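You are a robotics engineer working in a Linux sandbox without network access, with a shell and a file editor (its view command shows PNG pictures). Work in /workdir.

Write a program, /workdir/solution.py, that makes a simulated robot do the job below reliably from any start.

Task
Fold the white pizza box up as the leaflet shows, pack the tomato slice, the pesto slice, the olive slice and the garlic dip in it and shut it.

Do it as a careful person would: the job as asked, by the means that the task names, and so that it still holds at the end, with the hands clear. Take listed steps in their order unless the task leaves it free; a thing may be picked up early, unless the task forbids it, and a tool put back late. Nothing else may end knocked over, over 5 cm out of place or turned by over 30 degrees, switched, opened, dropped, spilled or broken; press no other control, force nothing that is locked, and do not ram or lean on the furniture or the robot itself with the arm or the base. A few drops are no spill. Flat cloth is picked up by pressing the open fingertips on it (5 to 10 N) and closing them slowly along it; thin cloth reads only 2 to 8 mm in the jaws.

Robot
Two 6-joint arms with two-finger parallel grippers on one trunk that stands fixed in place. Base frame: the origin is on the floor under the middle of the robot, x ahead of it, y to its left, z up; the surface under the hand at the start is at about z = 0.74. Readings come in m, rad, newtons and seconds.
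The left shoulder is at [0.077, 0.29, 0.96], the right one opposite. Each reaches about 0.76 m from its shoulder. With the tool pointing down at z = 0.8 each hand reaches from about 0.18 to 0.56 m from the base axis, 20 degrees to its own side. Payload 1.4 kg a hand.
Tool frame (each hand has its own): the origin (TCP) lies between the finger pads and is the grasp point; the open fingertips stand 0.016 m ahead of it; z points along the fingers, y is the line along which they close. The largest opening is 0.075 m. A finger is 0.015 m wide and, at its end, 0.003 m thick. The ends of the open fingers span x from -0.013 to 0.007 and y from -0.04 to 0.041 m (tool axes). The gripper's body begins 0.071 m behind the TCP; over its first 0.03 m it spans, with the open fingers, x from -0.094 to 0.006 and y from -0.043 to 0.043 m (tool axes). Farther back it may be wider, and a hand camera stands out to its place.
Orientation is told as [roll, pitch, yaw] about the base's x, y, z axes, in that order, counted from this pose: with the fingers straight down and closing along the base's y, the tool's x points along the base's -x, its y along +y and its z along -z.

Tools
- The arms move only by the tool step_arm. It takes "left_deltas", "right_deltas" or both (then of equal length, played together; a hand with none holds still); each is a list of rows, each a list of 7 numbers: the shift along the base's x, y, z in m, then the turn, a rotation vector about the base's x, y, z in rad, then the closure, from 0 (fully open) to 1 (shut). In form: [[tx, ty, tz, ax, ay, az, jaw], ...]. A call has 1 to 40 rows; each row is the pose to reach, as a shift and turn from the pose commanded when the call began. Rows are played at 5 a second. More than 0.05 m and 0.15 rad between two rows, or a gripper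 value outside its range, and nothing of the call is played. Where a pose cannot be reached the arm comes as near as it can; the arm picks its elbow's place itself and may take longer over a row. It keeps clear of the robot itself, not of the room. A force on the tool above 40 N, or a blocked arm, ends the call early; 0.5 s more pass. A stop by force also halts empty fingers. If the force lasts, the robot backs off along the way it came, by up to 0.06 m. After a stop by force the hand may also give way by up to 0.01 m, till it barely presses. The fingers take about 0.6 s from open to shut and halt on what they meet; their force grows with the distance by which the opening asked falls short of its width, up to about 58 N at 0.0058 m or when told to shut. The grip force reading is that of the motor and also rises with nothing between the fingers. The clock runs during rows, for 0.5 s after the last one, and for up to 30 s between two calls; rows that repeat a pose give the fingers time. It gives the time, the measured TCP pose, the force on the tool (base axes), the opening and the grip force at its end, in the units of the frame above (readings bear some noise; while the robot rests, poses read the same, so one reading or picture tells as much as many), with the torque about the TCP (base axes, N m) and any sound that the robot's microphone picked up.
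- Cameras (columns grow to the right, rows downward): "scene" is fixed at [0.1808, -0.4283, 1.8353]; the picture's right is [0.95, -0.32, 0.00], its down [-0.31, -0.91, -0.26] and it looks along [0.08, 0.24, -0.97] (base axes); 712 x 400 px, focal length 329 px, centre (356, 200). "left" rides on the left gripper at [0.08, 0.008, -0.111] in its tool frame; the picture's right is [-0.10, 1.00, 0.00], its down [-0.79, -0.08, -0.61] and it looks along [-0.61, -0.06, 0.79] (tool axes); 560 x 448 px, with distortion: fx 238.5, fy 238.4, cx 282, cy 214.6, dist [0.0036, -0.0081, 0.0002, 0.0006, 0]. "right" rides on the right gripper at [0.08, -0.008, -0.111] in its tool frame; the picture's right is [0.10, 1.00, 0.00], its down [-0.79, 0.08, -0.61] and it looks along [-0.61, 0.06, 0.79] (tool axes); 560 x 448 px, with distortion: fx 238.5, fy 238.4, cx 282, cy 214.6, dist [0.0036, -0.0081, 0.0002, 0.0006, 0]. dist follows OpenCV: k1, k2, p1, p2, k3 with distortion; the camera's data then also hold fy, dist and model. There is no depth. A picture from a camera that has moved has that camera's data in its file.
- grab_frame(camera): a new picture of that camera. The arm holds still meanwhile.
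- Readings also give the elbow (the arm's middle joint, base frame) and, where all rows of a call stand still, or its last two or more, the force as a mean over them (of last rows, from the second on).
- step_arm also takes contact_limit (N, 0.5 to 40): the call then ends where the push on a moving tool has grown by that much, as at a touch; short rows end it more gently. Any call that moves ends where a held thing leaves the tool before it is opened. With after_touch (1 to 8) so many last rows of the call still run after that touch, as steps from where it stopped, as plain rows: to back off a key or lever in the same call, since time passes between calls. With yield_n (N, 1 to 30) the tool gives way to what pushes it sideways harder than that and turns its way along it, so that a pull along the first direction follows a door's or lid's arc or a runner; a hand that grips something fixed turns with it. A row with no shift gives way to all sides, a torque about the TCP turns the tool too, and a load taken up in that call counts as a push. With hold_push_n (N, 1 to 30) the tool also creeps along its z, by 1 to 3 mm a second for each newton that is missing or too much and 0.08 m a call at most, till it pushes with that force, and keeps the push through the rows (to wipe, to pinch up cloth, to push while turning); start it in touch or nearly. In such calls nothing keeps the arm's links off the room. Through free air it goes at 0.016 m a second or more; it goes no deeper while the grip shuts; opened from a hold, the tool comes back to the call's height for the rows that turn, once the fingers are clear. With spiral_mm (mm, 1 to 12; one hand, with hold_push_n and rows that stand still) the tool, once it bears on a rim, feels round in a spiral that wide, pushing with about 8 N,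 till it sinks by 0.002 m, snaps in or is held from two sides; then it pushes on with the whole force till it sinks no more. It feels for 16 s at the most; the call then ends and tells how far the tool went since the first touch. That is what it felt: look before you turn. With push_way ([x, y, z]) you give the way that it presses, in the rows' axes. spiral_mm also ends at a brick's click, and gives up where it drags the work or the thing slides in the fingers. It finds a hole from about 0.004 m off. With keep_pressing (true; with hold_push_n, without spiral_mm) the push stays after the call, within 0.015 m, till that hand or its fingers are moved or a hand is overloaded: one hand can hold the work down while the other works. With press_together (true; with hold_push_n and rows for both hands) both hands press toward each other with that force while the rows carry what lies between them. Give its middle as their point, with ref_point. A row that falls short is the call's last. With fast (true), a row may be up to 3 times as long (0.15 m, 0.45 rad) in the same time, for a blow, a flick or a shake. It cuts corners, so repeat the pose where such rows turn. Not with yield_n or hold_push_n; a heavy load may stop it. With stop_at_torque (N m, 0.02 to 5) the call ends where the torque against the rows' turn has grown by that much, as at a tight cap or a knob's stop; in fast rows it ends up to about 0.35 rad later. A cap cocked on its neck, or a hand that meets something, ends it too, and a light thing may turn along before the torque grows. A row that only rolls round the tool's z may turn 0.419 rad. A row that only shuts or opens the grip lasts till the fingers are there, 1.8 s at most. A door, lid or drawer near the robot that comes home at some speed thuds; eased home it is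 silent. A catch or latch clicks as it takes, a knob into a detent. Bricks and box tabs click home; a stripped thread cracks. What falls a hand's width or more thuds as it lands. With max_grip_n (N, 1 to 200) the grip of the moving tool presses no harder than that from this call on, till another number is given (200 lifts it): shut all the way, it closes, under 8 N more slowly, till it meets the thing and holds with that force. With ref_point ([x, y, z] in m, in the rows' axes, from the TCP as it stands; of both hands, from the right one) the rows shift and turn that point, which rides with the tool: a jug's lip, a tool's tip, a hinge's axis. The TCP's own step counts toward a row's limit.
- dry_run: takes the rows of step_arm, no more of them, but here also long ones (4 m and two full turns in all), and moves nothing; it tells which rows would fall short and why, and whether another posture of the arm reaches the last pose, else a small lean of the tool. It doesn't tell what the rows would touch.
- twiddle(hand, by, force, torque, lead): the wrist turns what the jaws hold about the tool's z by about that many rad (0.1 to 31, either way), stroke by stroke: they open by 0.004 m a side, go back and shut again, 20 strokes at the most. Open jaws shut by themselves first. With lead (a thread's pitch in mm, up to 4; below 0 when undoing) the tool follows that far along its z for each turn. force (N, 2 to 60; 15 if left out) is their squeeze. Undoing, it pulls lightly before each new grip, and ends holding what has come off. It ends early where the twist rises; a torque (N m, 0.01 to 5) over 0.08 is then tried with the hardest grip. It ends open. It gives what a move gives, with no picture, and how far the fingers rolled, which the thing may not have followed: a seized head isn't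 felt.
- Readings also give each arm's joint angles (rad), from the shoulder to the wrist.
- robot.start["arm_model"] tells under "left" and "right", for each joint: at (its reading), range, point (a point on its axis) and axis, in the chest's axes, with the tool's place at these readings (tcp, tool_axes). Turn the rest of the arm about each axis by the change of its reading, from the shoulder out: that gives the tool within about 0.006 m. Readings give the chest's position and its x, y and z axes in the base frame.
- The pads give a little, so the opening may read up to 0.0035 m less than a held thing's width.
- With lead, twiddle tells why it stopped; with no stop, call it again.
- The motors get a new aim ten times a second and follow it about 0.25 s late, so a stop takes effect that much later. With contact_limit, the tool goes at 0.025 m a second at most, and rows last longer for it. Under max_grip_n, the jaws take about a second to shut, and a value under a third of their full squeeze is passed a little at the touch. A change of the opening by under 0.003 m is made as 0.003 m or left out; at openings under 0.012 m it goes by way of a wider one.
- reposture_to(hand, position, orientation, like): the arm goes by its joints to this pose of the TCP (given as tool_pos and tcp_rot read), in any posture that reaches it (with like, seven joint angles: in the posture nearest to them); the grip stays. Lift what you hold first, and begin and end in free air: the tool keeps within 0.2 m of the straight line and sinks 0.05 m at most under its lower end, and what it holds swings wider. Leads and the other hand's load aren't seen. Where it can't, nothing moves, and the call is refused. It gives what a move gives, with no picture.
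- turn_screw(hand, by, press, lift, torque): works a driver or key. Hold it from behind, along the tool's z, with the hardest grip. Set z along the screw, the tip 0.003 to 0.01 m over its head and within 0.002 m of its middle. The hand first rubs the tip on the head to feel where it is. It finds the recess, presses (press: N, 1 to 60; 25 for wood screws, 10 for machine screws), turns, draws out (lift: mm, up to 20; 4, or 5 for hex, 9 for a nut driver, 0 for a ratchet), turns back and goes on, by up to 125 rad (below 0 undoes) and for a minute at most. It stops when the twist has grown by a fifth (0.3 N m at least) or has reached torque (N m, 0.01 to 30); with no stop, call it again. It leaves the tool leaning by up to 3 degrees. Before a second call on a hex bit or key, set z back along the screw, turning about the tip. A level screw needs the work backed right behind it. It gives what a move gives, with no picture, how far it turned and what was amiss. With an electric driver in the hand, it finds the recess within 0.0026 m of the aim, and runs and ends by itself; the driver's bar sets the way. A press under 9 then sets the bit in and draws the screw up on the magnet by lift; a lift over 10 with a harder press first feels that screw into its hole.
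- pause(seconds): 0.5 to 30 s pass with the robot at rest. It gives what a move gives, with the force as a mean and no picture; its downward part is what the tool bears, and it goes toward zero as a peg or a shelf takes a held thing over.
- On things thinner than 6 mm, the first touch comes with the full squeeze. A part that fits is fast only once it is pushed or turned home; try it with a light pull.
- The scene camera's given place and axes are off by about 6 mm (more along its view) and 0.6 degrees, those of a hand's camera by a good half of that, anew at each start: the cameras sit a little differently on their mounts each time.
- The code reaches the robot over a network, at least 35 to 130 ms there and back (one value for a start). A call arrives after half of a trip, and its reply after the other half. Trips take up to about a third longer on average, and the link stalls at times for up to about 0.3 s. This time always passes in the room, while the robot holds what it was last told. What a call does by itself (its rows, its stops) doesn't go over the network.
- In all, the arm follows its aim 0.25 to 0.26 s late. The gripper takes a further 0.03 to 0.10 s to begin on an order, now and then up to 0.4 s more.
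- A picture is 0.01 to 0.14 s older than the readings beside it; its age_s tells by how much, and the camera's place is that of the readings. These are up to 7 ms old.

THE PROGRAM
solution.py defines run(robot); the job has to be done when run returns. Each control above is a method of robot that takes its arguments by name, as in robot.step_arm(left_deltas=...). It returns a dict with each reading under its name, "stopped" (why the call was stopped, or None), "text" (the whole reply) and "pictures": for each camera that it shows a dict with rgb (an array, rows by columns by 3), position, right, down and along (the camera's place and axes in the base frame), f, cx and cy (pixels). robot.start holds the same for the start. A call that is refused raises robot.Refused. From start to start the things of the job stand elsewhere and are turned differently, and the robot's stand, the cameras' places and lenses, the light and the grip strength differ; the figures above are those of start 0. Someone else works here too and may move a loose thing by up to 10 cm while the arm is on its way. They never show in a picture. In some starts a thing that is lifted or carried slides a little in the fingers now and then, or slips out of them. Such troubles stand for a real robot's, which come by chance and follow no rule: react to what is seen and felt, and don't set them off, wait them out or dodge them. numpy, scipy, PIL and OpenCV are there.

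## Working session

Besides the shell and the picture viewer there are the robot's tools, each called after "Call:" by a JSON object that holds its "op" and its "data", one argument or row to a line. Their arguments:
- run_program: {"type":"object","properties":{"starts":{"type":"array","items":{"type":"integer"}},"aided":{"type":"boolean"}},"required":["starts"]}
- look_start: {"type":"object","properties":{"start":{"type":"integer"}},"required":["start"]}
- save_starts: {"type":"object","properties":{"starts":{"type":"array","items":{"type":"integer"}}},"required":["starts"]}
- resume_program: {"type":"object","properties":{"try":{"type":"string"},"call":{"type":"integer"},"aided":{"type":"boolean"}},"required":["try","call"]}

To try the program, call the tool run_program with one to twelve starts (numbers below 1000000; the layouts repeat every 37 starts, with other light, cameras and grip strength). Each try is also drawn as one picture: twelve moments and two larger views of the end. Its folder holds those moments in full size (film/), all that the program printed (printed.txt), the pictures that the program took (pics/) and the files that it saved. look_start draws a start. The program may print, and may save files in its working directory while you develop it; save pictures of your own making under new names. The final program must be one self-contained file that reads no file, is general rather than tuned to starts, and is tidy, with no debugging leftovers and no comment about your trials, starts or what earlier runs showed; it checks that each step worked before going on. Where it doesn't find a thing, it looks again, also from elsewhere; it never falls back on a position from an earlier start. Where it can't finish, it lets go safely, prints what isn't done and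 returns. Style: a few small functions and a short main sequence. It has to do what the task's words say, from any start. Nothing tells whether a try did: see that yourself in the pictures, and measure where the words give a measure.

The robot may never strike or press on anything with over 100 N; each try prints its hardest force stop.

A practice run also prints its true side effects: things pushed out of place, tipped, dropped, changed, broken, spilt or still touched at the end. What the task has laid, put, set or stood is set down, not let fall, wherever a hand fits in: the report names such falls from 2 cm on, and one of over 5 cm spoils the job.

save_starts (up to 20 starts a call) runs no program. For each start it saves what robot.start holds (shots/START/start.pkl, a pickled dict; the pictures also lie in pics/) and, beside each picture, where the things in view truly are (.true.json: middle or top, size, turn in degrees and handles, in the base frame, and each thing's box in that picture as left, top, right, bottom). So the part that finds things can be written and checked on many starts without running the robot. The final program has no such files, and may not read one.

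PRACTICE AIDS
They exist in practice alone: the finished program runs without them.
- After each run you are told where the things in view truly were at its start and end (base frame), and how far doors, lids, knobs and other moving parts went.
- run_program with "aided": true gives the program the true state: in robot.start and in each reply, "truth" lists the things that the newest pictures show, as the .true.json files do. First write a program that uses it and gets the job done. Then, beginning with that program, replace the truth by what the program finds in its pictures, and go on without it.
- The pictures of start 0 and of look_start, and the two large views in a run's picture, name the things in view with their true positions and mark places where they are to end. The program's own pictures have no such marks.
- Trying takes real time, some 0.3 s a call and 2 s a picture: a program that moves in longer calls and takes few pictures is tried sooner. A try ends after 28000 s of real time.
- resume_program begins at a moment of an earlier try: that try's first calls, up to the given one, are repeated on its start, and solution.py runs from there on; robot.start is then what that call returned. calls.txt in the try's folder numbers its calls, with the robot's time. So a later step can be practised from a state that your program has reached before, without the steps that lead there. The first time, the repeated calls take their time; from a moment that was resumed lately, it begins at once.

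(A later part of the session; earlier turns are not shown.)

Call:
{"op": "run_program", "data": {
  "starts": [112,113,117,118,121,122,125,127,89,91,126,130],
  "aided": true
}}

```text
start 112: the program ran to its end; ended at 1507 s after 569 calls; force stops 1, the hardest at 40 N; side effects: none; picture: runs/089_start112/film.png
truly, at the start (base frame, m): white pizza box middle [0.375, -0.07, 0.741], turned 166.0 degrees; tomato slice middle [0.257, 0.181, 0.749], turned 94.0 degrees; white pizza box inside top [0.375, -0.072, 0.743], turned 166.0 degrees; pesto slice middle [0.425, 0.394, 0.749], turned -91.0 degrees; olive slice middle [0.442, 0.195, 0.749], turned 54.0 degrees; garlic dip middle [0.54, 0.325, 0.751], turned 80.0 degrees; white pizza box right side middle [0.261, -0.041, 0.741], turned to 0.0 degrees (shut 90.0, open 0.0); white pizza box right front ear middle [0.291, 0.078, 0.741], turned to -0.0 degrees (shut 90.0, open 0.0); white pizza box front wall middle [0.406, 0.05, 0.741], turned to -0.0 degrees (shut 90.0, open 0.0); white pizza box wall top middle [0.413, 0.079, 0.741], turned to -0.0 degrees (shut 90.0, open 0.0); white pizza box right back ear middle [0.231, -0.16, 0.741], turned to 0.0 degrees (shut 90.0, open 0.0); white pizza box inner wall middle [0.42, 0.107, 0.741], turned to -0.0 degrees (shut 90.0, open 0.0); white pizza box back wall middle [0.345, -0.19, 0.741], turned to -0.0 degrees (shut 90.0, open 0.0); white pizza box left side middle [0.49, -0.099, 0.741], turned to 0.0 degrees (shut 90.0, open 0.0); white pizza box left front ear middle [0.52, 0.02, 0.741], turned to -0.0 degrees (shut 90.0, open 0.0); white pizza box right lid wing middle [0.211, -0.281, 0.741], turned to 0.0 degrees (shut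 90.0, open 0.0)
truly, at the end (base frame, m): white pizza box middle [0.376, -0.096, 0.741], turned 180.0 degrees; tomato slice middle [0.43, -0.123, 0.752], turned 0.0 degrees; white pizza box inside top [0.376, -0.098, 0.743], turned 180.0 degrees; pesto slice middle [0.323, -0.123, 0.752], turned -180.0 degrees; olive slice middle [0.377, -0.075, 0.752], turned 0.0 degrees; garlic dip middle [0.377, -0.165, 0.754], turned 46.0 degrees; white pizza box right back ear middle [0.312, -0.189, 0.768], turned to 90.1 degrees (shut 90.0, open 0.0); white pizza box back wall middle [0.375, -0.192, 0.768], turned to 90.2 degrees (shut 90.0, open 0.0); white pizza box left back ear middle [0.437, -0.19, 0.768], turned to 90.2 degrees (shut 90.0, open 0.0); white pizza box lid middle [0.375, -0.101, 0.791], turned to 91.9 degrees (shut 90.0, open 0.0); white pizza box right lid wing middle [0.288, -0.097, 0.77], turned to 88.5 degrees (shut 90.0, open 0.0); white pizza box right side middle [0.284, -0.095, 0.768], turned to 89.5 degrees (shut 90.0, open 0.0); white pizza box wall top middle [0.376, -0.002, 0.795], turned to 87.2 degrees (shut 90.0, open 0.0); white pizza box right front ear middle [0.314, -0.002, 0.768], turned to 89.6 degrees (shut 90.0, open 0.0); white pizza box front wall middle [0.376, 0.001, 0.768], turned to 89.5 degrees (shut 90.0, open 0.0); white pizza box inner wall middle [0.376, -0.006, 0.769], turned to 92.0 degrees (shut 90.0, open 0.0)
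truly, parts that move: white pizza box right side turns from 90 (shut) to 0 (open) degrees: 0 at the start, 0 to 141.5 on the way, 89.5 at the end; white pizza box right front ear turns from 90 (shut) to 0 (open) degrees: -0 at the start, -11.4 to 144.1 on the way, 89.6 at the end; white pizza box front wall turns from 90 (shut) to 0 (open) degrees: -0 at the start, -0.1 to 90.6 on the way, 89.5 at the end; white pizza box wall top turns from 90 (shut) to 0 (open) degrees: -0 at the start, -0.1 to 89.4 on the way, 87.2 at the end; white pizza box right back ear turns from 90 (shut) to 0 (open) degrees: 0 at the start, -11.6 to 155.5 on the way, 90.1 at the end; white pizza box inner wall turns from 90 (shut) to 0 (open) degrees: -0 at the start, -0 to 123 on the way, 92 at the end; white pizza box back wall turns from 90 (shut) to 0 (open) degrees: -0 at the start, -0.3 to 90.2 on the way, 90.2 at the end; white pizza box left side turns from 90 (shut) to 0 (open) degrees: 0 at the start, 0 to 140.8 on the way, 89.5 at the end
============================================================================================================================================================================================================================================================================================================================================================================================================================================================================================================================================================================================================================================================================================================================================================================================================================================================================================================================================================================================================================================================================================================================================================================================================================================================================================================================================================================================================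=======================================================================================================================================================================================================================================================================================================================================================================================================================================================================================================================================================================================================================================================================================================================================================================================================================================================================================================================================================================================================================================================================================================================================================================================

start 113: the program ran to its end; ended at 1679 s after 661 calls; force stops 3, the hardest at 40 N; side effects: none; picture: runs/089_start113/film.png
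truly, at the start (base frame, m): white pizza box middle [0.484, -0.202, 0.741], turned -170.0 degrees; tomato slice middle [0.285, 0.128, 0.749], turned -71.0 degrees; white pizza box inside top [0.484, -0.204, 0.743], turned -170.0 degrees; pesto slice middle [0.27, 0.33, 0.749], turned -4.0 degrees; olive slice middle [0.465, 0.114, 0.749], turned -107.0 degrees; garlic dip middle [0.409, 0.288, 0.751], turned -3.0 degrees; white pizza box right front ear middle [0.347, -0.101, 0.741], turned to -0.0 degrees (shut 90.0, open 0.0); white pizza box right side middle [0.368, -0.222, 0.741], turned to 0.0 degrees (shut 90.0, open 0.0); white pizza box inner wall middle [0.454, -0.022, 0.741], turned to -0.0 degrees (shut 90.0, open 0.0); white pizza box wall top middle [0.459, -0.051, 0.741], turned to -0.0 degrees (shut 90.0, open 0.0); white pizza box front wall middle [0.464, -0.08, 0.741], turned to -0.0 degrees (shut 90.0, open 0.0); white pizza box right back ear middle [0.388, -0.342, 0.741], turned to 0.0 degrees (shut 90.0, open 0.0); white pizza box left front ear middle [0.58, -0.061, 0.741], turned to -0.0 degrees (shut 90.0, open 0.0); white pizza box back wall middle [0.505, -0.323, 0.741], turned to -0.0 degrees (shut 90.0, open 0.0); white pizza box left side middle [0.601, -0.182, 0.741], turned to 0.0 degrees (shut 90.0, open 0.0)
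truly, at the end (base frame, m): white pizza box middle [0.4, -0.09, 0.741], turned -178.0 degrees; tomato slice middle [0.454, -0.113, 0.752], turned -179.0 degrees; white pizza box inside top [0.4, -0.092, 0.743], turned -178.0 degrees; pesto slice middle [0.346, -0.116, 0.752], turned 1.0 degrees; olive slice middle [0.398, -0.065, 0.752], turned -178.0 degrees; garlic dip middle [0.402, -0.158, 0.754], turned -48.0 degrees; white pizza box right back ear middle [0.341, -0.185, 0.768], turned to 89.5 degrees (shut 90.0, open 0.0); white pizza box back wall middle [0.403, -0.187, 0.768], turned to 87.9 degrees (shut 90.0, open 0.0); white pizza box left back ear middle [0.465, -0.18, 0.768], turned to 92.3 degrees (shut 90.0, open 0.0); white pizza box right lid wing middle [0.314, -0.096, 0.775], turned to 91.7 degrees (shut 90.0, open 0.0); white pizza box lid middle [0.4, -0.097, 0.796], turned to 91.5 degrees (shut 90.0, open 0.0); white pizza box right side middle [0.308, -0.093, 0.768], turned to 89.5 degrees (shut 90.0, open 0.0); white pizza box wall top middle [0.397, 0.004, 0.795], turned to 78.4 degrees (shut 90.0, open 0.0); white pizza box right front ear middle [0.335, 0.001, 0.768], turned to 89.6 degrees (shut 90.0, open 0.0); white pizza box front wall middle [0.397, 0.007, 0.768], turned to 89.6 degrees (shut 90.0, open 0.0); white pizza box inner wall middle [0.397, 0.0, 0.77], turned to 100.7 degrees (shut 90.0, open 0.0)
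truly, parts that move: white pizza box right front ear turns from 90 (shut) to 0 (open) degrees: -0 at the start, -28.5 to 145.8 on the way, 89.6 at the end; white pizza box right side turns from 90 (shut) to 0 (open) degrees: 0 at the start, 0 to 148.5 on the way, 89.5 at the end; white pizza box inner wall turns from 90 (shut) to 0 (open) degrees: -0 at the start, -0 to 122.6 on the way, 100.7 at the end; white pizza box wall top turns from 90 (shut) to 0 (open) degrees: -0 at the start, -0.1 to 80.7 on the way, 78.4 at the end; white pizza box front wall turns from 90 (shut) to 0 (open) degrees: -0 at the start, -0.1 to 90.6 on the way, 89.6 at the end; white pizza box right back ear turns from 90 (shut) to 0 (open) degrees: 0 at the start, -29 to 150.3 on the way, 89.5 at the end; white pizza box left front ear turns from 90 (shut) to 0 (open) degrees: -0 at the start, -6.8 to 146.8 on the way, 89.6 at the end; white pizza box back wall turns from 90 (shut) to 0 (open) degrees: -0 at the start, -0.3 to 87.9 on the way, 87.9 at the end
================================================================================================================================================================================================================================================================================================================================================================================================================================================================================================================================================================================================================================================================================================================================================================================================================================================================================================================================================================================================================================================================================================================================================================================================================================================================================================================================================================================================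===================================================================================================================================================================================================================================================================================================================================================================================================================================================================================================================================================================================================================================================================================================================================================================================================================================================================================================================================================================================================================================================================================================================================================================================================

start 117: the program ran to its end; ended at 1643 s after 671 calls; force stops 0; side effects: none; picture: runs/089_start117/film.png
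truly, at the start (base frame, m): white pizza box middle [0.388, -0.128, 0.741], turned -154.0 degrees; tomato slice middle [0.269, 0.141, 0.749], turned -174.0 degrees; white pizza box inside top [0.388, -0.129, 0.743], turned -154.0 degrees; pesto slice middle [0.26, 0.364, 0.749], turned -144.0 degrees; olive slice middle [0.568, 0.151, 0.749], turned -164.0 degrees; garlic dip middle [0.41, 0.23, 0.751], turned 164.0 degrees; white pizza box right front ear middle [0.228, -0.068, 0.741], turned to -0.0 degrees (shut 90.0, open 0.0); white pizza box front wall middle [0.334, -0.017, 0.741], turned to -0.0 degrees (shut 90.0, open 0.0); white pizza box wall top middle [0.322, 0.01, 0.741], turned to -0.0 degrees (shut 90.0, open 0.0); white pizza box inner wall middle [0.309, 0.037, 0.741], turned to -0.0 degrees (shut 90.0, open 0.0); white pizza box right side middle [0.281, -0.179, 0.741], turned to 0.0 degrees (shut 90.0, open 0.0); white pizza box left front ear middle [0.441, 0.034, 0.741], turned to -0.0 degrees (shut 90.0, open 0.0); white pizza box left side middle [0.494, -0.077, 0.741], turned to 0.0 degrees (shut 90.0, open 0.0); white pizza box right back ear middle [0.334, -0.289, 0.741], turned to 0.0 degrees (shut 90.0, open 0.0); white pizza box back wall middle [0.441, -0.239, 0.741], turned to -0.0 degrees (shut 90.0, open 0.0); white pizza box left back ear middle [0.547, -0.187, 0.741], turned to 0.0 degrees (shut 90.0, open 0.0)
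truly, at the end (base frame, m): white pizza box middle [0.388, -0.087, 0.741], turned -176.0 degrees; tomato slice middle [0.445, -0.109, 0.752], turned -176.0 degrees; white pizza box inside top [0.388, -0.089, 0.743], turned -176.0 degrees; pesto slice middle [0.333, -0.117, 0.752], turned -176.0 degrees; olive slice middle [0.384, -0.063, 0.752], turned -176.0 degrees; garlic dip middle [0.39, -0.157, 0.754], turned 138.0 degrees; white pizza box right back ear middle [0.332, -0.185, 0.768], turned to 89.5 degrees (shut 90.0, open 0.0); white pizza box back wall middle [0.394, -0.185, 0.768], turned to 87.6 degrees (shut 90.0, open 0.0); white pizza box left back ear middle [0.456, -0.176, 0.768], turned to 89.6 degrees (shut 90.0, open 0.0); white pizza box right lid wing middle [0.302, -0.096, 0.775], turned to 91.0 degrees (shut 90.0, open 0.0); white pizza box lid middle [0.388, -0.095, 0.796], turned to 91.5 degrees (shut 90.0, open 0.0); white pizza box right side middle [0.296, -0.093, 0.768], turned to 89.5 degrees (shut 90.0, open 0.0); white pizza box wall top middle [0.382, 0.006, 0.795], turned to 86.9 degrees (shut 90.0, open 0.0); white pizza box right front ear middle [0.32, 0.002, 0.768], turned to 89.6 degrees (shut 90.0, open 0.0); white pizza box front wall middle [0.382, 0.009, 0.768], turned to 89.5 degrees (shut 90.0, open 0.0); white pizza box inner wall middle [0.382, 0.002, 0.769], turned to 92.3 degrees (shut 90.0, open 0.0)
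truly, parts that move: white pizza box right front ear turns from 90 (shut) to 0 (open) degrees: -0 at the start, -19 to 145.8 on the way, 89.6 at the end; white pizza box front wall turns from 90 (shut) to 0 (open) degrees: -0 at the start, -0.1 to 90.6 on the way, 89.5 at the end; white pizza box wall top turns from 90 (shut) to 0 (open) degrees: -0 at the start, -0 to 89.4 on the way, 86.9 at the end; white pizza box inner wall turns from 90 (shut) to 0 (open) degrees: -0 at the start, -0 to 125.4 on the way, 92.3 at the end; white pizza box right side turns from 90 (shut) to 0 (open) degrees: 0 at the start, 0 to 144.7 on the way, 89.5 at the end; white pizza box left front ear turns from 90 (shut) to 0 (open) degrees: -0 at the start, -11 to 147.5 on the way, 89.6 at the end; white pizza box left side turns from 90 (shut) to 0 (open) degrees: 0 at the start, 0 to 141.4 on the way, 89.5 at the end; white pizza box right back ear turns from 90 (shut) to 0 (open) degrees: 0 at the start, -19.3 to 150.4 on the way, 89.5 at the end
=======================================================================================================================================================================================================================================================================================================================================================================================================================================================================================================================================================================================================================================================================================================================================================================================================================================================================================================================================================================================================================================================================================================================================================================================================================================================================================================================================================================================================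============================================================================================================================================================================================================================================================================================================================================================================================================================================================================================================================================================================================================================================================================================================================================================================================================================================================================================================================================================================================================================================================================================================================================================================================

start 118: the program ran to its end; ended at 1631 s after 645 calls; force stops 2, the hardest at 40 N; side effects: none; picture: runs/089_start118/film.png
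truly, at the start (base frame, m): white pizza box middle [0.476, -0.342, 0.741], turned 174.0 degrees; tomato slice middle [0.375, 0.003, 0.749], turned -10.0 degrees; white pizza box inside top [0.476, -0.344, 0.743], turned 174.0 degrees; pesto slice middle [0.335, 0.165, 0.749], turned 8.0 degrees; olive slice middle [0.501, -0.019, 0.749], turned -14.0 degrees; garlic dip middle [0.255, -0.034, 0.751], turned 45.0 degrees; white pizza box right side middle [0.359, -0.33, 0.741], turned to 0.0 degrees (shut 90.0, open 0.0); white pizza box right front ear middle [0.371, -0.208, 0.741], turned to -0.0 degrees (shut 90.0, open 0.0); white pizza box right back ear middle [0.347, -0.452, 0.741], turned to 0.0 degrees (shut 90.0, open 0.0); white pizza box front wall middle [0.488, -0.219, 0.741], turned to -0.0 degrees (shut 90.0, open 0.0); white pizza box wall top middle [0.491, -0.189, 0.741], turned to -0.0 degrees (shut 90.0, open 0.0); white pizza box inner wall middle [0.494, -0.16, 0.741], turned to -0.0 degrees (shut 90.0, open 0.0); white pizza box back wall middle [0.464, -0.465, 0.741], turned to -0.0 degrees (shut 90.0, open 0.0); white pizza box right lid wing middle [0.345, -0.575, 0.741], turned to 0.0 degrees (shut 90.0, open 0.0); white pizza box left side middle [0.594, -0.354, 0.741], turned to 0.0 degrees (shut 90.0, open 0.0); white pizza box left front ear middle [0.606, -0.232, 0.741], turned to -0.0 degrees (shut 90.0, open 0.0)
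truly, at the end (base frame, m): white pizza box middle [0.383, -0.099, 0.741], turned 180.0 degrees; tomato slice middle [0.435, -0.125, 0.752], turned 1.0 degrees; white pizza box inside top [0.383, -0.101, 0.743], turned 180.0 degrees; pesto slice middle [0.331, -0.123, 0.752], turned -1.0 degrees; olive slice middle [0.382, -0.072, 0.752], turned 0.0 degrees; garlic dip middle [0.383, -0.166, 0.754], turned 27.0 degrees; white pizza box right back ear middle [0.32, -0.192, 0.768], turned to 90.0 degrees (shut 90.0, open 0.0); white pizza box back wall middle [0.382, -0.196, 0.768], turned to 88.8 degrees (shut 90.0, open 0.0); white pizza box left back ear middle [0.445, -0.192, 0.768], turned to 90.5 degrees (shut 90.0, open 0.0); white pizza box right lid wing middle [0.295, -0.102, 0.773], turned to 88.6 degrees (shut 90.0, open 0.0); white pizza box lid middle [0.383, -0.105, 0.794], turned to 91.7 degrees (shut 90.0, open 0.0); white pizza box right side middle [0.291, -0.099, 0.768], turned to 89.5 degrees (shut 90.0, open 0.0); white pizza box wall top middle [0.383, -0.006, 0.795], turned to 86.9 degrees (shut 90.0, open 0.0); white pizza box right front ear middle [0.321, -0.006, 0.768], turned to 89.6 degrees (shut 90.0, open 0.0); white pizza box front wall middle [0.383, -0.002, 0.768], turned to 89.5 degrees (shut 90.0, open 0.0); white pizza box inner wall middle [0.383, -0.009, 0.769], turned to 92.3 degrees (shut 90.0, open 0.0)
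truly, parts that move: white pizza box right side turns from 90 (shut) to 0 (open) degrees: 0 at the start, 0 to 147.2 on the way, 89.5 at the end; white pizza box right front ear turns from 90 (shut) to 0 (open) degrees: -0 at the start, -25.7 to 146 on the way, 89.6 at the end; white pizza box right back ear turns from 90 (shut) to 0 (open) degrees: 0 at the start, -26.1 to 153.5 on the way, 90 at the end; white pizza box front wall turns from 90 (shut) to 0 (open) degrees: -0 at the start, -0.1 to 90.6 on the way, 89.5 at the end; white pizza box wall top turns from 90 (shut) to 0 (open) degrees: -0 at the start, -0 to 89.3 on the way, 86.9 at the end; white pizza box inner wall turns from 90 (shut) to 0 (open) degrees: -0 at the start, -0 to 125.5 on the way, 92.3 at the end; white pizza box back wall turns from 90 (shut) to 0 (open) degrees: -0 at the start, -0.4 to 88.8 on the way, 88.8 at the end; white pizza box right lid wing turns from 90 (shut) to 0 (open) degrees: 0 at the start, 0 to 149.4 on the way, 88.6 at the end
=========================================================================================================================================================================================================================================================================================================================================================================================================================================================================================================================================================================================================================================================================================================================================================================================================================================================================================================================================================================================================================================================================================================================================================================================================================================================================================================================================================================================================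==========================================================================================================================================================================================================================================================================================================================================================================================================================================================================================================================================================================================================================================================================================================================================================================================================================================================================================================================================================================================================================================================================================================================================================================================

start 121: the program ran to its end; ended at 1853 s after 725 calls; force stops 1, the hardest at 40 N; side effects: none; picture: runs/089_start121/film.png
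truly, at the start (base frame, m): white pizza box middle [0.449, -0.251, 0.741], turned 169.0 degrees; tomato slice middle [0.435, 0.062, 0.749], turned 157.0 degrees; white pizza box inside top [0.448, -0.252, 0.743], turned 169.0 degrees; pesto slice middle [0.339, 0.167, 0.749], turned 177.0 degrees; olive slice middle [0.532, 0.21, 0.749], turned 94.0 degrees; garlic dip middle [0.247, -0.073, 0.751], turned -59.0 degrees; white pizza box right side middle [0.333, -0.228, 0.741], turned to 0.0 degrees (shut 90.0, open 0.0); white pizza box right front ear middle [0.357, -0.108, 0.741], turned to -0.0 degrees (shut 90.0, open 0.0); white pizza box right back ear middle [0.309, -0.348, 0.741], turned to 0.0 degrees (shut 90.0, open 0.0); white pizza box inner wall middle [0.484, -0.072, 0.741], turned to -0.0 degrees (shut 90.0, open 0.0); white pizza box front wall middle [0.473, -0.13, 0.741], turned to -0.0 degrees (shut 90.0, open 0.0); white pizza box wall top middle [0.478, -0.1, 0.741], turned to -0.0 degrees (shut 90.0, open 0.0); white pizza box back wall middle [0.425, -0.372, 0.741], turned to -0.0 degrees (shut 90.0, open 0.0); white pizza box right lid wing middle [0.296, -0.47, 0.741], turned to 0.0 degrees (shut 90.0, open 0.0); white pizza box left side middle [0.565, -0.273, 0.741], turned to 0.0 degrees (shut 90.0, open 0.0); white pizza box left front ear middle [0.588, -0.153, 0.741], turned to -0.0 degrees (shut 90.0, open 0.0)
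truly, at the end (base frame, m): white pizza box middle [0.395, -0.101, 0.741], turned -179.0 degrees; tomato slice middle [0.45, -0.126, 0.752], turned -178.0 degrees; white pizza box inside top [0.395, -0.103, 0.743], turned -179.0 degrees; pesto slice middle [0.34, -0.127, 0.752], turned -178.0 degrees; olive slice middle [0.394, -0.081, 0.752], turned 2.0 degrees; garlic dip middle [0.396, -0.171, 0.754], turned -80.0 degrees; white pizza box right back ear middle [0.335, -0.195, 0.768], turned to 92.1 degrees (shut 90.0, open 0.0); white pizza box back wall middle [0.398, -0.197, 0.768], turned to 90.5 degrees (shut 90.0, open 0.0); white pizza box left back ear middle [0.46, -0.192, 0.768], turned to 92.2 degrees (shut 90.0, open 0.0); white pizza box right lid wing middle [0.309, -0.105, 0.77], turned to 91.6 degrees (shut 90.0, open 0.0); white pizza box right side middle [0.304, -0.103, 0.768], turned to 89.5 degrees (shut 90.0, open 0.0); white pizza box lid middle [0.396, -0.106, 0.791], turned to 91.6 degrees (shut 90.0, open 0.0); white pizza box wall top middle [0.393, -0.008, 0.795], turned to 83.4 degrees (shut 90.0, open 0.0); white pizza box right front ear middle [0.331, -0.009, 0.768], turned to 89.6 degrees (shut 90.0, open 0.0); white pizza box front wall middle [0.393, -0.004, 0.768], turned to 89.5 degrees (shut 90.0, open 0.0); white pizza box inner wall middle [0.393, -0.011, 0.769], turned to 95.8 degrees (shut 90.0, open 0.0)
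truly, parts that move: white pizza box right side turns from 90 (shut) to 0 (open) degrees: 0 at the start, 0 to 143.5 on the way, 89.5 at the end; white pizza box right front ear turns from 90 (shut) to 0 (open) degrees: -0 at the start, -16.1 to 149.1 on the way, 89.6 at the end; white pizza box right back ear turns from 90 (shut) to 0 (open) degrees: 0 at the start, -16.4 to 152.6 on the way, 92.1 at the end; white pizza box inner wall turns from 90 (shut) to 0 (open) degrees: -0 at the start, -0.3 to 124.9 on the way, 95.8 at the end; white pizza box front wall turns from 90 (shut) to 0 (open) degrees: -0 at the start, -0.1 to 90.6 on the way, 89.5 at the end; white pizza box wall top turns from 90 (shut) to 0 (open) degrees: -0 at the start, -0.1 to 84.8 on the way, 83.4 at the end; white pizza box back wall turns from 90 (shut) to 0 (open) degrees: -0 at the start, -0.5 to 90.5 on the way, 90.5 at the end; white pizza box right lid wing turns from 90 (shut) to 0 (open) degrees: 0 at the start, 0 to 153.7 on the way, 91.6 at the end
=================================================================================================================================================================================================================================================================================================================================================================================================================================================================================================================================================================================================================================================================================================================================================================================================================================================================================================================================================================================================================================================================================================================================================================================================================================================================================================================================================================================================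==================================================================================================================================================================================================================================================================================================================================================================================================================================================================================================================================================================================================================================================================================================================================================================================================================================================================================================================================================================================================================================================================================================================================================================================================

start 122: the program ran to its end; ended at 1531 s after 617 calls; force stops 3, the hardest at 40 N; side effects: none; picture: runs/089_start122/film.png
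truly, at the start (base frame, m): white pizza box middle [0.489, -0.209, 0.741], turned -178.0 degrees; tomato slice middle [0.404, 0.312, 0.749], turned 76.0 degrees; white pizza box inside top [0.489, -0.211, 0.743], turned -178.0 degrees; pesto slice middle [0.407, 0.156, 0.749], turned -32.0 degrees; olive slice middle [0.286, -0.09, 0.749], turned -174.0 degrees; garlic dip middle [0.585, 0.104, 0.751], turned -164.0 degrees; white pizza box right front ear middle [0.366, -0.092, 0.741], turned to -0.0 degrees (shut 90.0, open 0.0); white pizza box right side middle [0.371, -0.214, 0.741], turned to 0.0 degrees (shut 90.0, open 0.0); white pizza box front wall middle [0.484, -0.086, 0.741], turned to -0.0 degrees (shut 90.0, open 0.0); white pizza box wall top middle [0.483, -0.056, 0.741], turned to -0.0 degrees (shut 90.0, open 0.0); white pizza box inner wall middle [0.482, -0.027, 0.741], turned to -0.0 degrees (shut 90.0, open 0.0); white pizza box right back ear middle [0.376, -0.337, 0.741], turned to 0.0 degrees (shut 90.0, open 0.0); white pizza box back wall middle [0.494, -0.333, 0.741], turned to -0.0 degrees (shut 90.0, open 0.0); white pizza box left front ear middle [0.602, -0.082, 0.741], turned to -0.0 degrees (shut 90.0, open 0.0); white pizza box left side middle [0.607, -0.205, 0.741], turned to 0.0 degrees (shut 90.0, open 0.0); white pizza box right lid wing middle [0.391, -0.458, 0.741], turned to 0.0 degrees (shut 90.0, open 0.0)
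truly, at the end (base frame, m): white pizza box middle [0.395, -0.087, 0.741], turned -179.0 degrees; tomato slice middle [0.45, -0.113, 0.752], turned 1.0 degrees; white pizza box inside top [0.395, -0.089, 0.743], turned -179.0 degrees; pesto slice middle [0.342, -0.115, 0.752], turned 1.0 degrees; olive slice middle [0.394, -0.064, 0.752], turned -179.0 degrees; garlic dip middle [0.394, -0.157, 0.754], turned 149.0 degrees; white pizza box right back ear middle [0.335, -0.182, 0.768], turned to 89.8 degrees (shut 90.0, open 0.0); white pizza box back wall middle [0.397, -0.184, 0.768], turned to 90.2 degrees (shut 90.0, open 0.0); white pizza box left back ear middle [0.459, -0.179, 0.768], turned to 91.2 degrees (shut 90.0, open 0.0); white pizza box right lid wing middle [0.308, -0.091, 0.77], turned to 88.0 degrees (shut 90.0, open 0.0); white pizza box lid middle [0.395, -0.092, 0.791], turned to 91.7 degrees (shut 90.0, open 0.0); white pizza box right side middle [0.304, -0.089, 0.768], turned to 89.6 degrees (shut 90.0, open 0.0); white pizza box wall top middle [0.393, 0.006, 0.795], turned to 77.9 degrees (shut 90.0, open 0.0); white pizza box right front ear middle [0.331, 0.005, 0.768], turned to 89.6 degrees (shut 90.0, open 0.0); white pizza box front wall middle [0.393, 0.01, 0.768], turned to 89.6 degrees (shut 90.0, open 0.0); white pizza box inner wall middle [0.393, 0.003, 0.77], turned to 101.1 degrees (shut 90.0, open 0.0)
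truly, parts that move: white pizza box right front ear turns from 90 (shut) to 0 (open) degrees: -0 at the start, -27.8 to 144.2 on the way, 89.6 at the end; white pizza box right side turns from 90 (shut) to 0 (open) degrees: 0 at the start, 0 to 148.2 on the way, 89.6 at the end; white pizza box front wall turns from 90 (shut) to 0 (open) degrees: -0 at the start, -0.2 to 90.5 on the way, 89.6 at the end; white pizza box wall top turns from 90 (shut) to 0 (open) degrees: -0 at the start, -0 to 80.3 on the way, 77.9 at the end; white pizza box inner wall turns from 90 (shut) to 0 (open) degrees: -0 at the start, -0 to 122.2 on the way, 101.1 at the end; white pizza box right back ear turns from 90 (shut) to 0 (open) degrees: 0 at the start, -28.1 to 149.9 on the way, 89.8 at the end; white pizza box back wall turns from 90 (shut) to 0 (open) degrees: -0 at the start, -0.2 to 90.2 on the way, 90.2 at the end; white pizza box left front ear turns from 90 (shut) to 0 (open) degrees: -0 at the start, -9.6 to 153 on the way, 89.6 at the end
==================================================================================================================================================================================================================================================================================================================================================================================================================================================================================================================================================================================================================================================================================================================================================================================================================================================================================================================================================================================================================================================================================================================================================================================================================================================================================================================================================================================================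=================================================================================================================================================================================================================================================================================================================================================================================================================================================================================================================================================================================================================================================================================================================================================================================================================================================================================================================================================================================================================================================================================================================================================================================================

start 125: the program ran to its end; ended at 1556 s after 592 calls; force stops 0; side effects: none; picture: runs/089_start125/film.png
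truly, at the start (base frame, m): white pizza box middle [0.434, -0.385, 0.741], turned 175.0 degrees; tomato slice middle [0.358, 0.06, 0.749], turned -32.0 degrees; white pizza box inside top [0.433, -0.386, 0.743], turned 175.0 degrees; pesto slice middle [0.589, -0.084, 0.749], turned -131.0 degrees; olive slice middle [0.629, 0.153, 0.749], turned -18.0 degrees; garlic dip middle [0.379, -0.059, 0.751], turned 125.0 degrees; white pizza box right front ear middle [0.328, -0.252, 0.741], turned to -0.0 degrees (shut 90.0, open 0.0); white pizza box right side middle [0.316, -0.374, 0.741], turned to 0.0 degrees (shut 90.0, open 0.0); white pizza box front wall middle [0.445, -0.262, 0.741], turned to -0.0 degrees (shut 90.0, open 0.0); white pizza box wall top middle [0.448, -0.232, 0.741], turned to -0.0 degrees (shut 90.0, open 0.0); white pizza box inner wall middle [0.451, -0.203, 0.741], turned to -0.0 degrees (shut 90.0, open 0.0); white pizza box left front ear middle [0.563, -0.274, 0.741], turned to -0.0 degrees (shut 90.0, open 0.0); white pizza box right back ear middle [0.304, -0.496, 0.741], turned to 0.0 degrees (shut 90.0, open 0.0); white pizza box left side middle [0.551, -0.396, 0.741], turned to 0.0 degrees (shut 90.0, open 0.0); white pizza box back wall middle [0.422, -0.507, 0.741], turned to -0.0 degrees (shut 90.0, open 0.0); white pizza box left back ear middle [0.539, -0.518, 0.741], turned to 0.0 degrees (shut 90.0, open 0.0)
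truly, at the end (base frame, m): white pizza box middle [0.369, -0.096, 0.741], turned 179.0 degrees; tomato slice middle [0.423, -0.12, 0.752], turned -1.0 degrees; white pizza box inside top [0.369, -0.098, 0.743], turned 179.0 degrees; pesto slice middle [0.317, -0.121, 0.752], turned 179.0 degrees; olive slice middle [0.371, -0.072, 0.752], turned 180.0 degrees; garlic dip middle [0.371, -0.165, 0.754], turned 78.0 degrees; white pizza box right back ear middle [0.306, -0.189, 0.768], turned to 90.8 degrees (shut 90.0, open 0.0); white pizza box back wall middle [0.368, -0.193, 0.768], turned to 90.3 degrees (shut 90.0, open 0.0); white pizza box left back ear middle [0.431, -0.19, 0.768], turned to 90.7 degrees (shut 90.0, open 0.0); white pizza box lid middle [0.369, -0.101, 0.791], turned to 91.7 degrees (shut 90.0, open 0.0); white pizza box right lid wing middle [0.282, -0.097, 0.77], turned to 88.0 degrees (shut 90.0, open 0.0); white pizza box right side middle [0.278, -0.096, 0.768], turned to 89.5 degrees (shut 90.0, open 0.0); white pizza box wall top middle [0.37, -0.003, 0.795], turned to 86.6 degrees (shut 90.0, open 0.0); white pizza box right front ear middle [0.308, -0.002, 0.768], turned to 89.6 degrees (shut 90.0, open 0.0); white pizza box front wall middle [0.37, 0.0, 0.768], turned to 89.5 degrees (shut 90.0, open 0.0); white pizza box inner wall middle [0.37, -0.007, 0.769], turned to 92.6 degrees (shut 90.0, open 0.0)
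truly, parts that move: white pizza box right front ear turns from 90 (shut) to 0 (open) degrees: -0 at the start, -11.7 to 146.8 on the way, 89.6 at the end; white pizza box right side turns from 90 (shut) to 0 (open) degrees: 0 at the start, 0 to 141.7 on the way, 89.5 at the end; white pizza box front wall turns from 90 (shut) to 0 (open) degrees: -0 at the start, -0.1 to 90.6 on the way, 89.5 at the end; white pizza box wall top turns from 90 (shut) to 0 (open) degrees: -0 at the start, -0.1 to 88.5 on the way, 86.6 at the end; white pizza box inner wall turns from 90 (shut) to 0 (open) degrees: -0 at the start, -0 to 123.2 on the way, 92.6 at the end; white pizza box left front ear turns from 90 (shut) to 0 (open) degrees: -0 at the start, -9 to 147.5 on the way, 89.6 at the end; white pizza box right back ear turns from 90 (shut) to 0 (open) degrees: 0 at the start, -11.9 to 153.9 on the way, 90.8 at the end; white pizza box left side turns from 90 (shut) to 0 (open) degrees: 0 at the start, 0 to 140.4 on the way, 89.5 at the end
====================================================================================================================================================================================================================================================================================================================================================================================================================================================================================================================================================================================================================================================================================================================================================================================================================================================================================================================================================================================================================================================================================================================================================================================================================================================================================================================================================================================================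===============================================================================================================================================================================================================================================================================================================================================================================================================================================================================================================================================================================================================================================================================================================================================================================================================================================================================================================================================================================================================================================================================================================================================================================================

start 127: the program ran to its end; ended at 1410 s after 554 calls; force stops 1, the hardest at 40 N; side effects: none; picture: runs/089_start127/film.png
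truly, at the start (base frame, m): white pizza box middle [0.389, -0.138, 0.741], turned 172.0 degrees; tomato slice middle [0.422, 0.136, 0.749], turned 82.0 degrees; white pizza box inside top [0.389, -0.139, 0.743], turned 172.0 degrees; pesto slice middle [0.345, 0.231, 0.749], turned 108.0 degrees; olive slice middle [0.561, 0.091, 0.749], turned 76.0 degrees; garlic dip middle [0.665, 0.252, 0.751], turned -143.0 degrees; white pizza box right side middle [0.272, -0.121, 0.741], turned to 0.0 degrees (shut 90.0, open 0.0); white pizza box right front ear middle [0.289, 0.0, 0.741], turned to -0.0 degrees (shut 90.0, open 0.0); white pizza box front wall middle [0.406, -0.016, 0.741], turned to -0.0 degrees (shut 90.0, open 0.0); white pizza box wall top middle [0.411, 0.014, 0.741], turned to -0.0 degrees (shut 90.0, open 0.0); white pizza box right back ear middle [0.255, -0.243, 0.741], turned to 0.0 degrees (shut 90.0, open 0.0); white pizza box inner wall middle [0.415, 0.043, 0.741], turned to -0.0 degrees (shut 90.0, open 0.0); white pizza box back wall middle [0.372, -0.26, 0.741], turned to -0.0 degrees (shut 90.0, open 0.0); white pizza box left side middle [0.506, -0.154, 0.741], turned to 0.0 degrees (shut 90.0, open 0.0); white pizza box left front ear middle [0.523, -0.033, 0.741], turned to -0.0 degrees (shut 90.0, open 0.0); white pizza box left back ear middle [0.489, -0.276, 0.741], turned to 0.0 degrees (shut 90.0, open 0.0)
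truly, at the end (base frame, m): white pizza box middle [0.391, -0.09, 0.741], turned -178.0 degrees; tomato slice middle [0.45, -0.111, 0.752], turned 1.0 degrees; white pizza box inside top [0.391, -0.091, 0.743], turned -178.0 degrees; pesto slice middle [0.337, -0.119, 0.752], turned 3.0 degrees; olive slice middle [0.389, -0.065, 0.752], turned 2.0 degrees; garlic dip middle [0.392, -0.159, 0.754], turned 130.0 degrees; white pizza box right back ear middle [0.332, -0.185, 0.768], turned to 90.0 degrees (shut 90.0, open 0.0); white pizza box back wall middle [0.395, -0.187, 0.768], turned to 87.6 degrees (shut 90.0, open 0.0); white pizza box left back ear middle [0.457, -0.18, 0.768], turned to 90.3 degrees (shut 90.0, open 0.0); white pizza box right lid wing middle [0.304, -0.096, 0.775], turned to 88.9 degrees (shut 90.0, open 0.0); white pizza box lid middle [0.391, -0.097, 0.796], turned to 91.6 degrees (shut 90.0, open 0.0); white pizza box right side middle [0.299, -0.093, 0.768], turned to 89.5 degrees (shut 90.0, open 0.0); white pizza box wall top middle [0.388, 0.004, 0.795], turned to 86.8 degrees (shut 90.0, open 0.0); white pizza box right front ear middle [0.325, 0.001, 0.768], turned to 89.6 degrees (shut 90.0, open 0.0); white pizza box front wall middle [0.387, 0.007, 0.768], turned to 89.5 degrees (shut 90.0, open 0.0); white pizza box inner wall middle [0.388, 0.0, 0.769], turned to 92.4 degrees (shut 90.0, open 0.0)
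truly, parts that move: white pizza box right side turns from 90 (shut) to 0 (open) degrees: 0 at the start, 0 to 147.2 on the way, 89.5 at the end; white pizza box right front ear turns from 90 (shut) to 0 (open) degrees: -0 at the start, -25.7 to 146.3 on the way, 89.6 at the end; white pizza box front wall turns from 90 (shut) to 0 (open) degrees: -0 at the start, -0.1 to 90.5 on the way, 89.5 at the end; white pizza box wall top turns from 90 (shut) to 0 (open) degrees: -0 at the start, -0 to 88.8 on the way, 86.8 at the end; white pizza box right back ear turns from 90 (shut) to 0 (open) degrees: 0 at the start, -26.1 to 153.1 on the way, 90 at the end; white pizza box inner wall turns from 90 (shut) to 0 (open) degrees: -0 at the start, -0 to 121.5 on the way, 92.4 at the end; white pizza box back wall turns from 90 (shut) to 0 (open) degrees: -0 at the start, -0.3 to 87.6 on the way, 87.6 at the end; white pizza box left side turns from 90 (shut) to 0 (open) degrees: 0 at the start, 0 to 123.2 on the way, 89.5 at the end
============================================================================================================================================================================================================================================================================================================================================================================================================================================================================================================================================================================================================================================================================================================================================================================================================================================================================================================================================================================================================================================================================================================================================================================================================================================================================================================================================================================================================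=======================================================================================================================================================================================================================================================================================================================================================================================================================================================================================================================================================================================================================================================================================================================================================================================================================================================================================================================================================================================================================================================================================================================================================================================

start 89: the program ran to its end; ended at 1645 s after 670 calls; force stops 1, the hardest at 49 N; side effects: none; picture: runs/089_start89/film.png
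truly, at the start (base frame, m): white pizza box middle [0.393, -0.274, 0.741], turned -162.0 degrees; tomato slice middle [0.282, 0.219, 0.749], turned -92.0 degrees; white pizza box inside top [0.394, -0.276, 0.743], turned -162.0 degrees; pesto slice middle [0.266, 0.038, 0.749], turned -163.0 degrees; olive slice middle [0.47, 0.021, 0.749], turned -68.0 degrees; garlic dip middle [0.397, 0.125, 0.751], turned 91.0 degrees; white pizza box right side middle [0.28, -0.31, 0.741], turned to 0.0 degrees (shut 90.0, open 0.0); white pizza box right front ear middle [0.244, -0.193, 0.741], turned to 0.0 degrees (shut 90.0, open 0.0); white pizza box front wall middle [0.356, -0.157, 0.741], turned to 0.0 degrees (shut 90.0, open 0.0); white pizza box wall top middle [0.347, -0.128, 0.742], turned to -0.0 degrees (shut 90.0, open 0.0); white pizza box inner wall middle [0.338, -0.1, 0.742], turned to 0.0 degrees (shut 90.0, open 0.0); white pizza box right back ear middle [0.318, -0.427, 0.741], turned to 0.0 degrees (shut 90.0, open 0.0); white pizza box left side middle [0.506, -0.239, 0.741], turned to 0.0 degrees (shut 90.0, open 0.0); white pizza box back wall middle [0.43, -0.392, 0.741], turned to 0.0 degrees (shut 90.0, open 0.0); white pizza box left front ear middle [0.469, -0.122, 0.742], turned to -0.0 degrees (shut 90.0, open 0.0); white pizza box left back ear middle [0.543, -0.355, 0.741], turned to 0.0 degrees (shut 90.0, open 0.0)
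truly, at the end (base frame, m): white pizza box middle [0.397, -0.089, 0.741], turned 179.0 degrees; tomato slice middle [0.453, -0.114, 0.752], turned 179.0 degrees; white pizza box inside top [0.396, -0.091, 0.743], turned 179.0 degrees; pesto slice middle [0.342, -0.116, 0.752], turned 179.0 degrees; olive slice middle [0.4, -0.067, 0.752], turned 179.0 degrees; garlic dip middle [0.398, -0.157, 0.754], turned 42.0 degrees; white pizza box right back ear middle [0.332, -0.181, 0.768], turned to 89.5 degrees (shut 90.0, open 0.0); white pizza box back wall middle [0.394, -0.187, 0.768], turned to 87.5 degrees (shut 90.0, open 0.0); white pizza box left back ear middle [0.457, -0.184, 0.768], turned to 89.5 degrees (shut 90.0, open 0.0); white pizza box lid middle [0.396, -0.097, 0.797], turned to 91.1 degrees (shut 90.0, open 0.0); white pizza box right lid wing middle [0.309, -0.091, 0.776], turned to 88.2 degrees (shut 90.0, open 0.0); white pizza box wall top middle [0.399, 0.004, 0.795], turned to 78.5 degrees (shut 90.0, open 0.0); white pizza box right side middle [0.305, -0.087, 0.768], turned to 89.5 degrees (shut 90.0, open 0.0); white pizza box right front ear middle [0.336, 0.005, 0.768], turned to 89.6 degrees (shut 90.0, open 0.0); white pizza box front wall middle [0.399, 0.007, 0.768], turned to 89.6 degrees (shut 90.0, open 0.0); white pizza box inner wall middle [0.399, 0.0, 0.77], turned to 100.5 degrees (shut 90.0, open 0.0)
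truly, parts that move: white pizza box right side turns from 90 (shut) to 0 (open) degrees: 0 at the start, 0 to 148.3 on the way, 89.5 at the end; white pizza box right front ear turns from 90 (shut) to 0 (open) degrees: 0 at the start, -27.9 to 146.6 on the way, 89.6 at the end; white pizza box front wall turns from 90 (shut) to 0 (open) degrees: 0 at the start, -0.1 to 90.6 on the way, 89.6 at the end; white pizza box wall top turns from 90 (shut) to 0 (open) degrees: -0 at the start, -0 to 80.3 on the way, 78.5 at the end; white pizza box inner wall turns from 90 (shut) to 0 (open) degrees: 0 at the start, 0 to 128.6 on the way, 100.5 at the end; white pizza box right back ear turns from 90 (shut) to 0 (open) degrees: 0 at the start, -28.4 to 151.1 on the way, 89.5 at the end; white pizza box left side turns from 90 (shut) to 0 (open) degrees: 0 at the start, 0 to 142.4 on the way, 89.6 at the end; white pizza box back wall turns from 90 (shut) to 0 (open) degrees: 0 at the start, -0.4 to 87.5 on the way, 87.5 at the end
==============================================================================================================================================================================================================================================================================================================================================================================================================================================================================================================================================================================================================================================================================================================================================================================================================================================================================================================================================================================================================================================================================================================================================================================================================================================================================================================================================================================================================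=====================================================================================================================================================================================================================================================================================================================================================================================================================================================================================================================================================================================================================================================================================================================================================================================================================================================================================================================================================================================================================================================================================================================================================================================

start 91: the program ran to its end; ended at 1723 s after 661 calls; force stops 2, the hardest at 40 N; side effects: none; picture: runs/089_start91/film.png
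truly, at the start (base frame, m): white pizza box middle [0.411, -0.225, 0.741], turned -155.0 degrees; tomato slice middle [0.248, 0.057, 0.749], turned -168.0 degrees; white pizza box inside top [0.411, -0.226, 0.743], turned -155.0 degrees; pesto slice middle [0.299, 0.264, 0.749], turned 119.0 degrees; olive slice middle [0.444, 0.127, 0.749], turned -87.0 degrees; garlic dip middle [0.362, 0.039, 0.751], turned -154.0 degrees; white pizza box right side middle [0.304, -0.275, 0.741], turned to 0.0 degrees (shut 90.0, open 0.0); white pizza box front wall middle [0.359, -0.113, 0.741], turned to -0.0 degrees (shut 90.0, open 0.0); white pizza box right front ear middle [0.252, -0.164, 0.741], turned to -0.0 degrees (shut 90.0, open 0.0); white pizza box wall top middle [0.346, -0.086, 0.741], turned to -0.0 degrees (shut 90.0, open 0.0); white pizza box inner wall middle [0.333, -0.059, 0.741], turned to -0.0 degrees (shut 90.0, open 0.0); white pizza box left side middle [0.518, -0.175, 0.741], turned to 0.0 degrees (shut 90.0, open 0.0); white pizza box back wall middle [0.463, -0.337, 0.741], turned to -0.0 degrees (shut 90.0, open 0.0); white pizza box right back ear middle [0.356, -0.386, 0.741], turned to 0.0 degrees (shut 90.0, open 0.0); white pizza box left front ear middle [0.466, -0.064, 0.741], turned to -0.0 degrees (shut 90.0, open 0.0); white pizza box left back ear middle [0.57, -0.286, 0.741], turned to 0.0 degrees (shut 90.0, open 0.0)
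truly, at the end (base frame, m): white pizza box middle [0.383, -0.092, 0.741], turned 180.0 degrees; tomato slice middle [0.437, -0.117, 0.752], turned -180.0 degrees; white pizza box inside top [0.383, -0.094, 0.743], turned 180.0 degrees; pesto slice middle [0.327, -0.118, 0.752], turned 0.0 degrees; olive slice middle [0.383, -0.07, 0.752], turned 180.0 degrees; garlic dip middle [0.382, -0.161, 0.754], turned 158.0 degrees; white pizza box right back ear middle [0.32, -0.185, 0.768], turned to 90.0 degrees (shut 90.0, open 0.0); white pizza box back wall middle [0.383, -0.19, 0.768], turned to 87.6 degrees (shut 90.0, open 0.0); white pizza box left back ear middle [0.445, -0.185, 0.768], turned to 90.1 degrees (shut 90.0, open 0.0); white pizza box right lid wing middle [0.297, -0.095, 0.775], turned to 92.7 degrees (shut 90.0, open 0.0); white pizza box lid middle [0.383, -0.099, 0.796], turned to 91.6 degrees (shut 90.0, open 0.0); white pizza box right side middle [0.291, -0.092, 0.768], turned to 89.5 degrees (shut 90.0, open 0.0); white pizza box wall top middle [0.383, 0.002, 0.795], turned to 87.2 degrees (shut 90.0, open 0.0); white pizza box right front ear middle [0.32, 0.002, 0.768], turned to 89.6 degrees (shut 90.0, open 0.0); white pizza box front wall middle [0.383, 0.005, 0.768], turned to 89.5 degrees (shut 90.0, open 0.0); white pizza box inner wall middle [0.383, -0.002, 0.769], turned to 92.1 degrees (shut 90.0, open 0.0)
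truly, parts that move: white pizza box right side turns from 90 (shut) to 0 (open) degrees: 0 at the start, 0 to 149.8 on the way, 89.5 at the end; white pizza box front wall turns from 90 (shut) to 0 (open) degrees: -0 at the start, -0.1 to 90.5 on the way, 89.5 at the end; white pizza box right front ear turns from 90 (shut) to 0 (open) degrees: -0 at the start, -33.8 to 143 on the way, 89.6 at the end; white pizza box wall top turns from 90 (shut) to 0 (open) degrees: -0 at the start, -0.1 to 89.2 on the way, 87.2 at the end; white pizza box inner wall turns from 90 (shut) to 0 (open) degrees: -0 at the start, -0.1 to 120 on the way, 92.1 at the end; white pizza box left side turns from 90 (shut) to 0 (open) degrees: 0 at the start, 0 to 140.9 on the way, 89.5 at the end; white pizza box back wall turns from 90 (shut) to 0 (open) degrees: -0 at the start, -0.4 to 87.6 on the way, 87.6 at the end; white pizza box right back ear turns from 90 (shut) to 0 (open) degrees: 0 at the start, -34.2 to 151.8 on the way, 90 at the end
============================================================================================================================================================================================================================================================================================================================================================================================================================================================================================================================================================================================================================================================================================================================================================================================================================================================================================================================================================================================================================================================================================================================================================================================================================================================================================================================================================================================================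=======================================================================================================================================================================================================================================================================================================================================================================================================================================================================================================================================================================================================================================================================================================================================================================================================================================================================================================================================================================================================================================================================================================================================================================================

start 126: the program ran to its end; ended at 1625 s after 645 calls; force stops 3, the hardest at 40 N; side effects: none; picture: runs/089_start126/film.png
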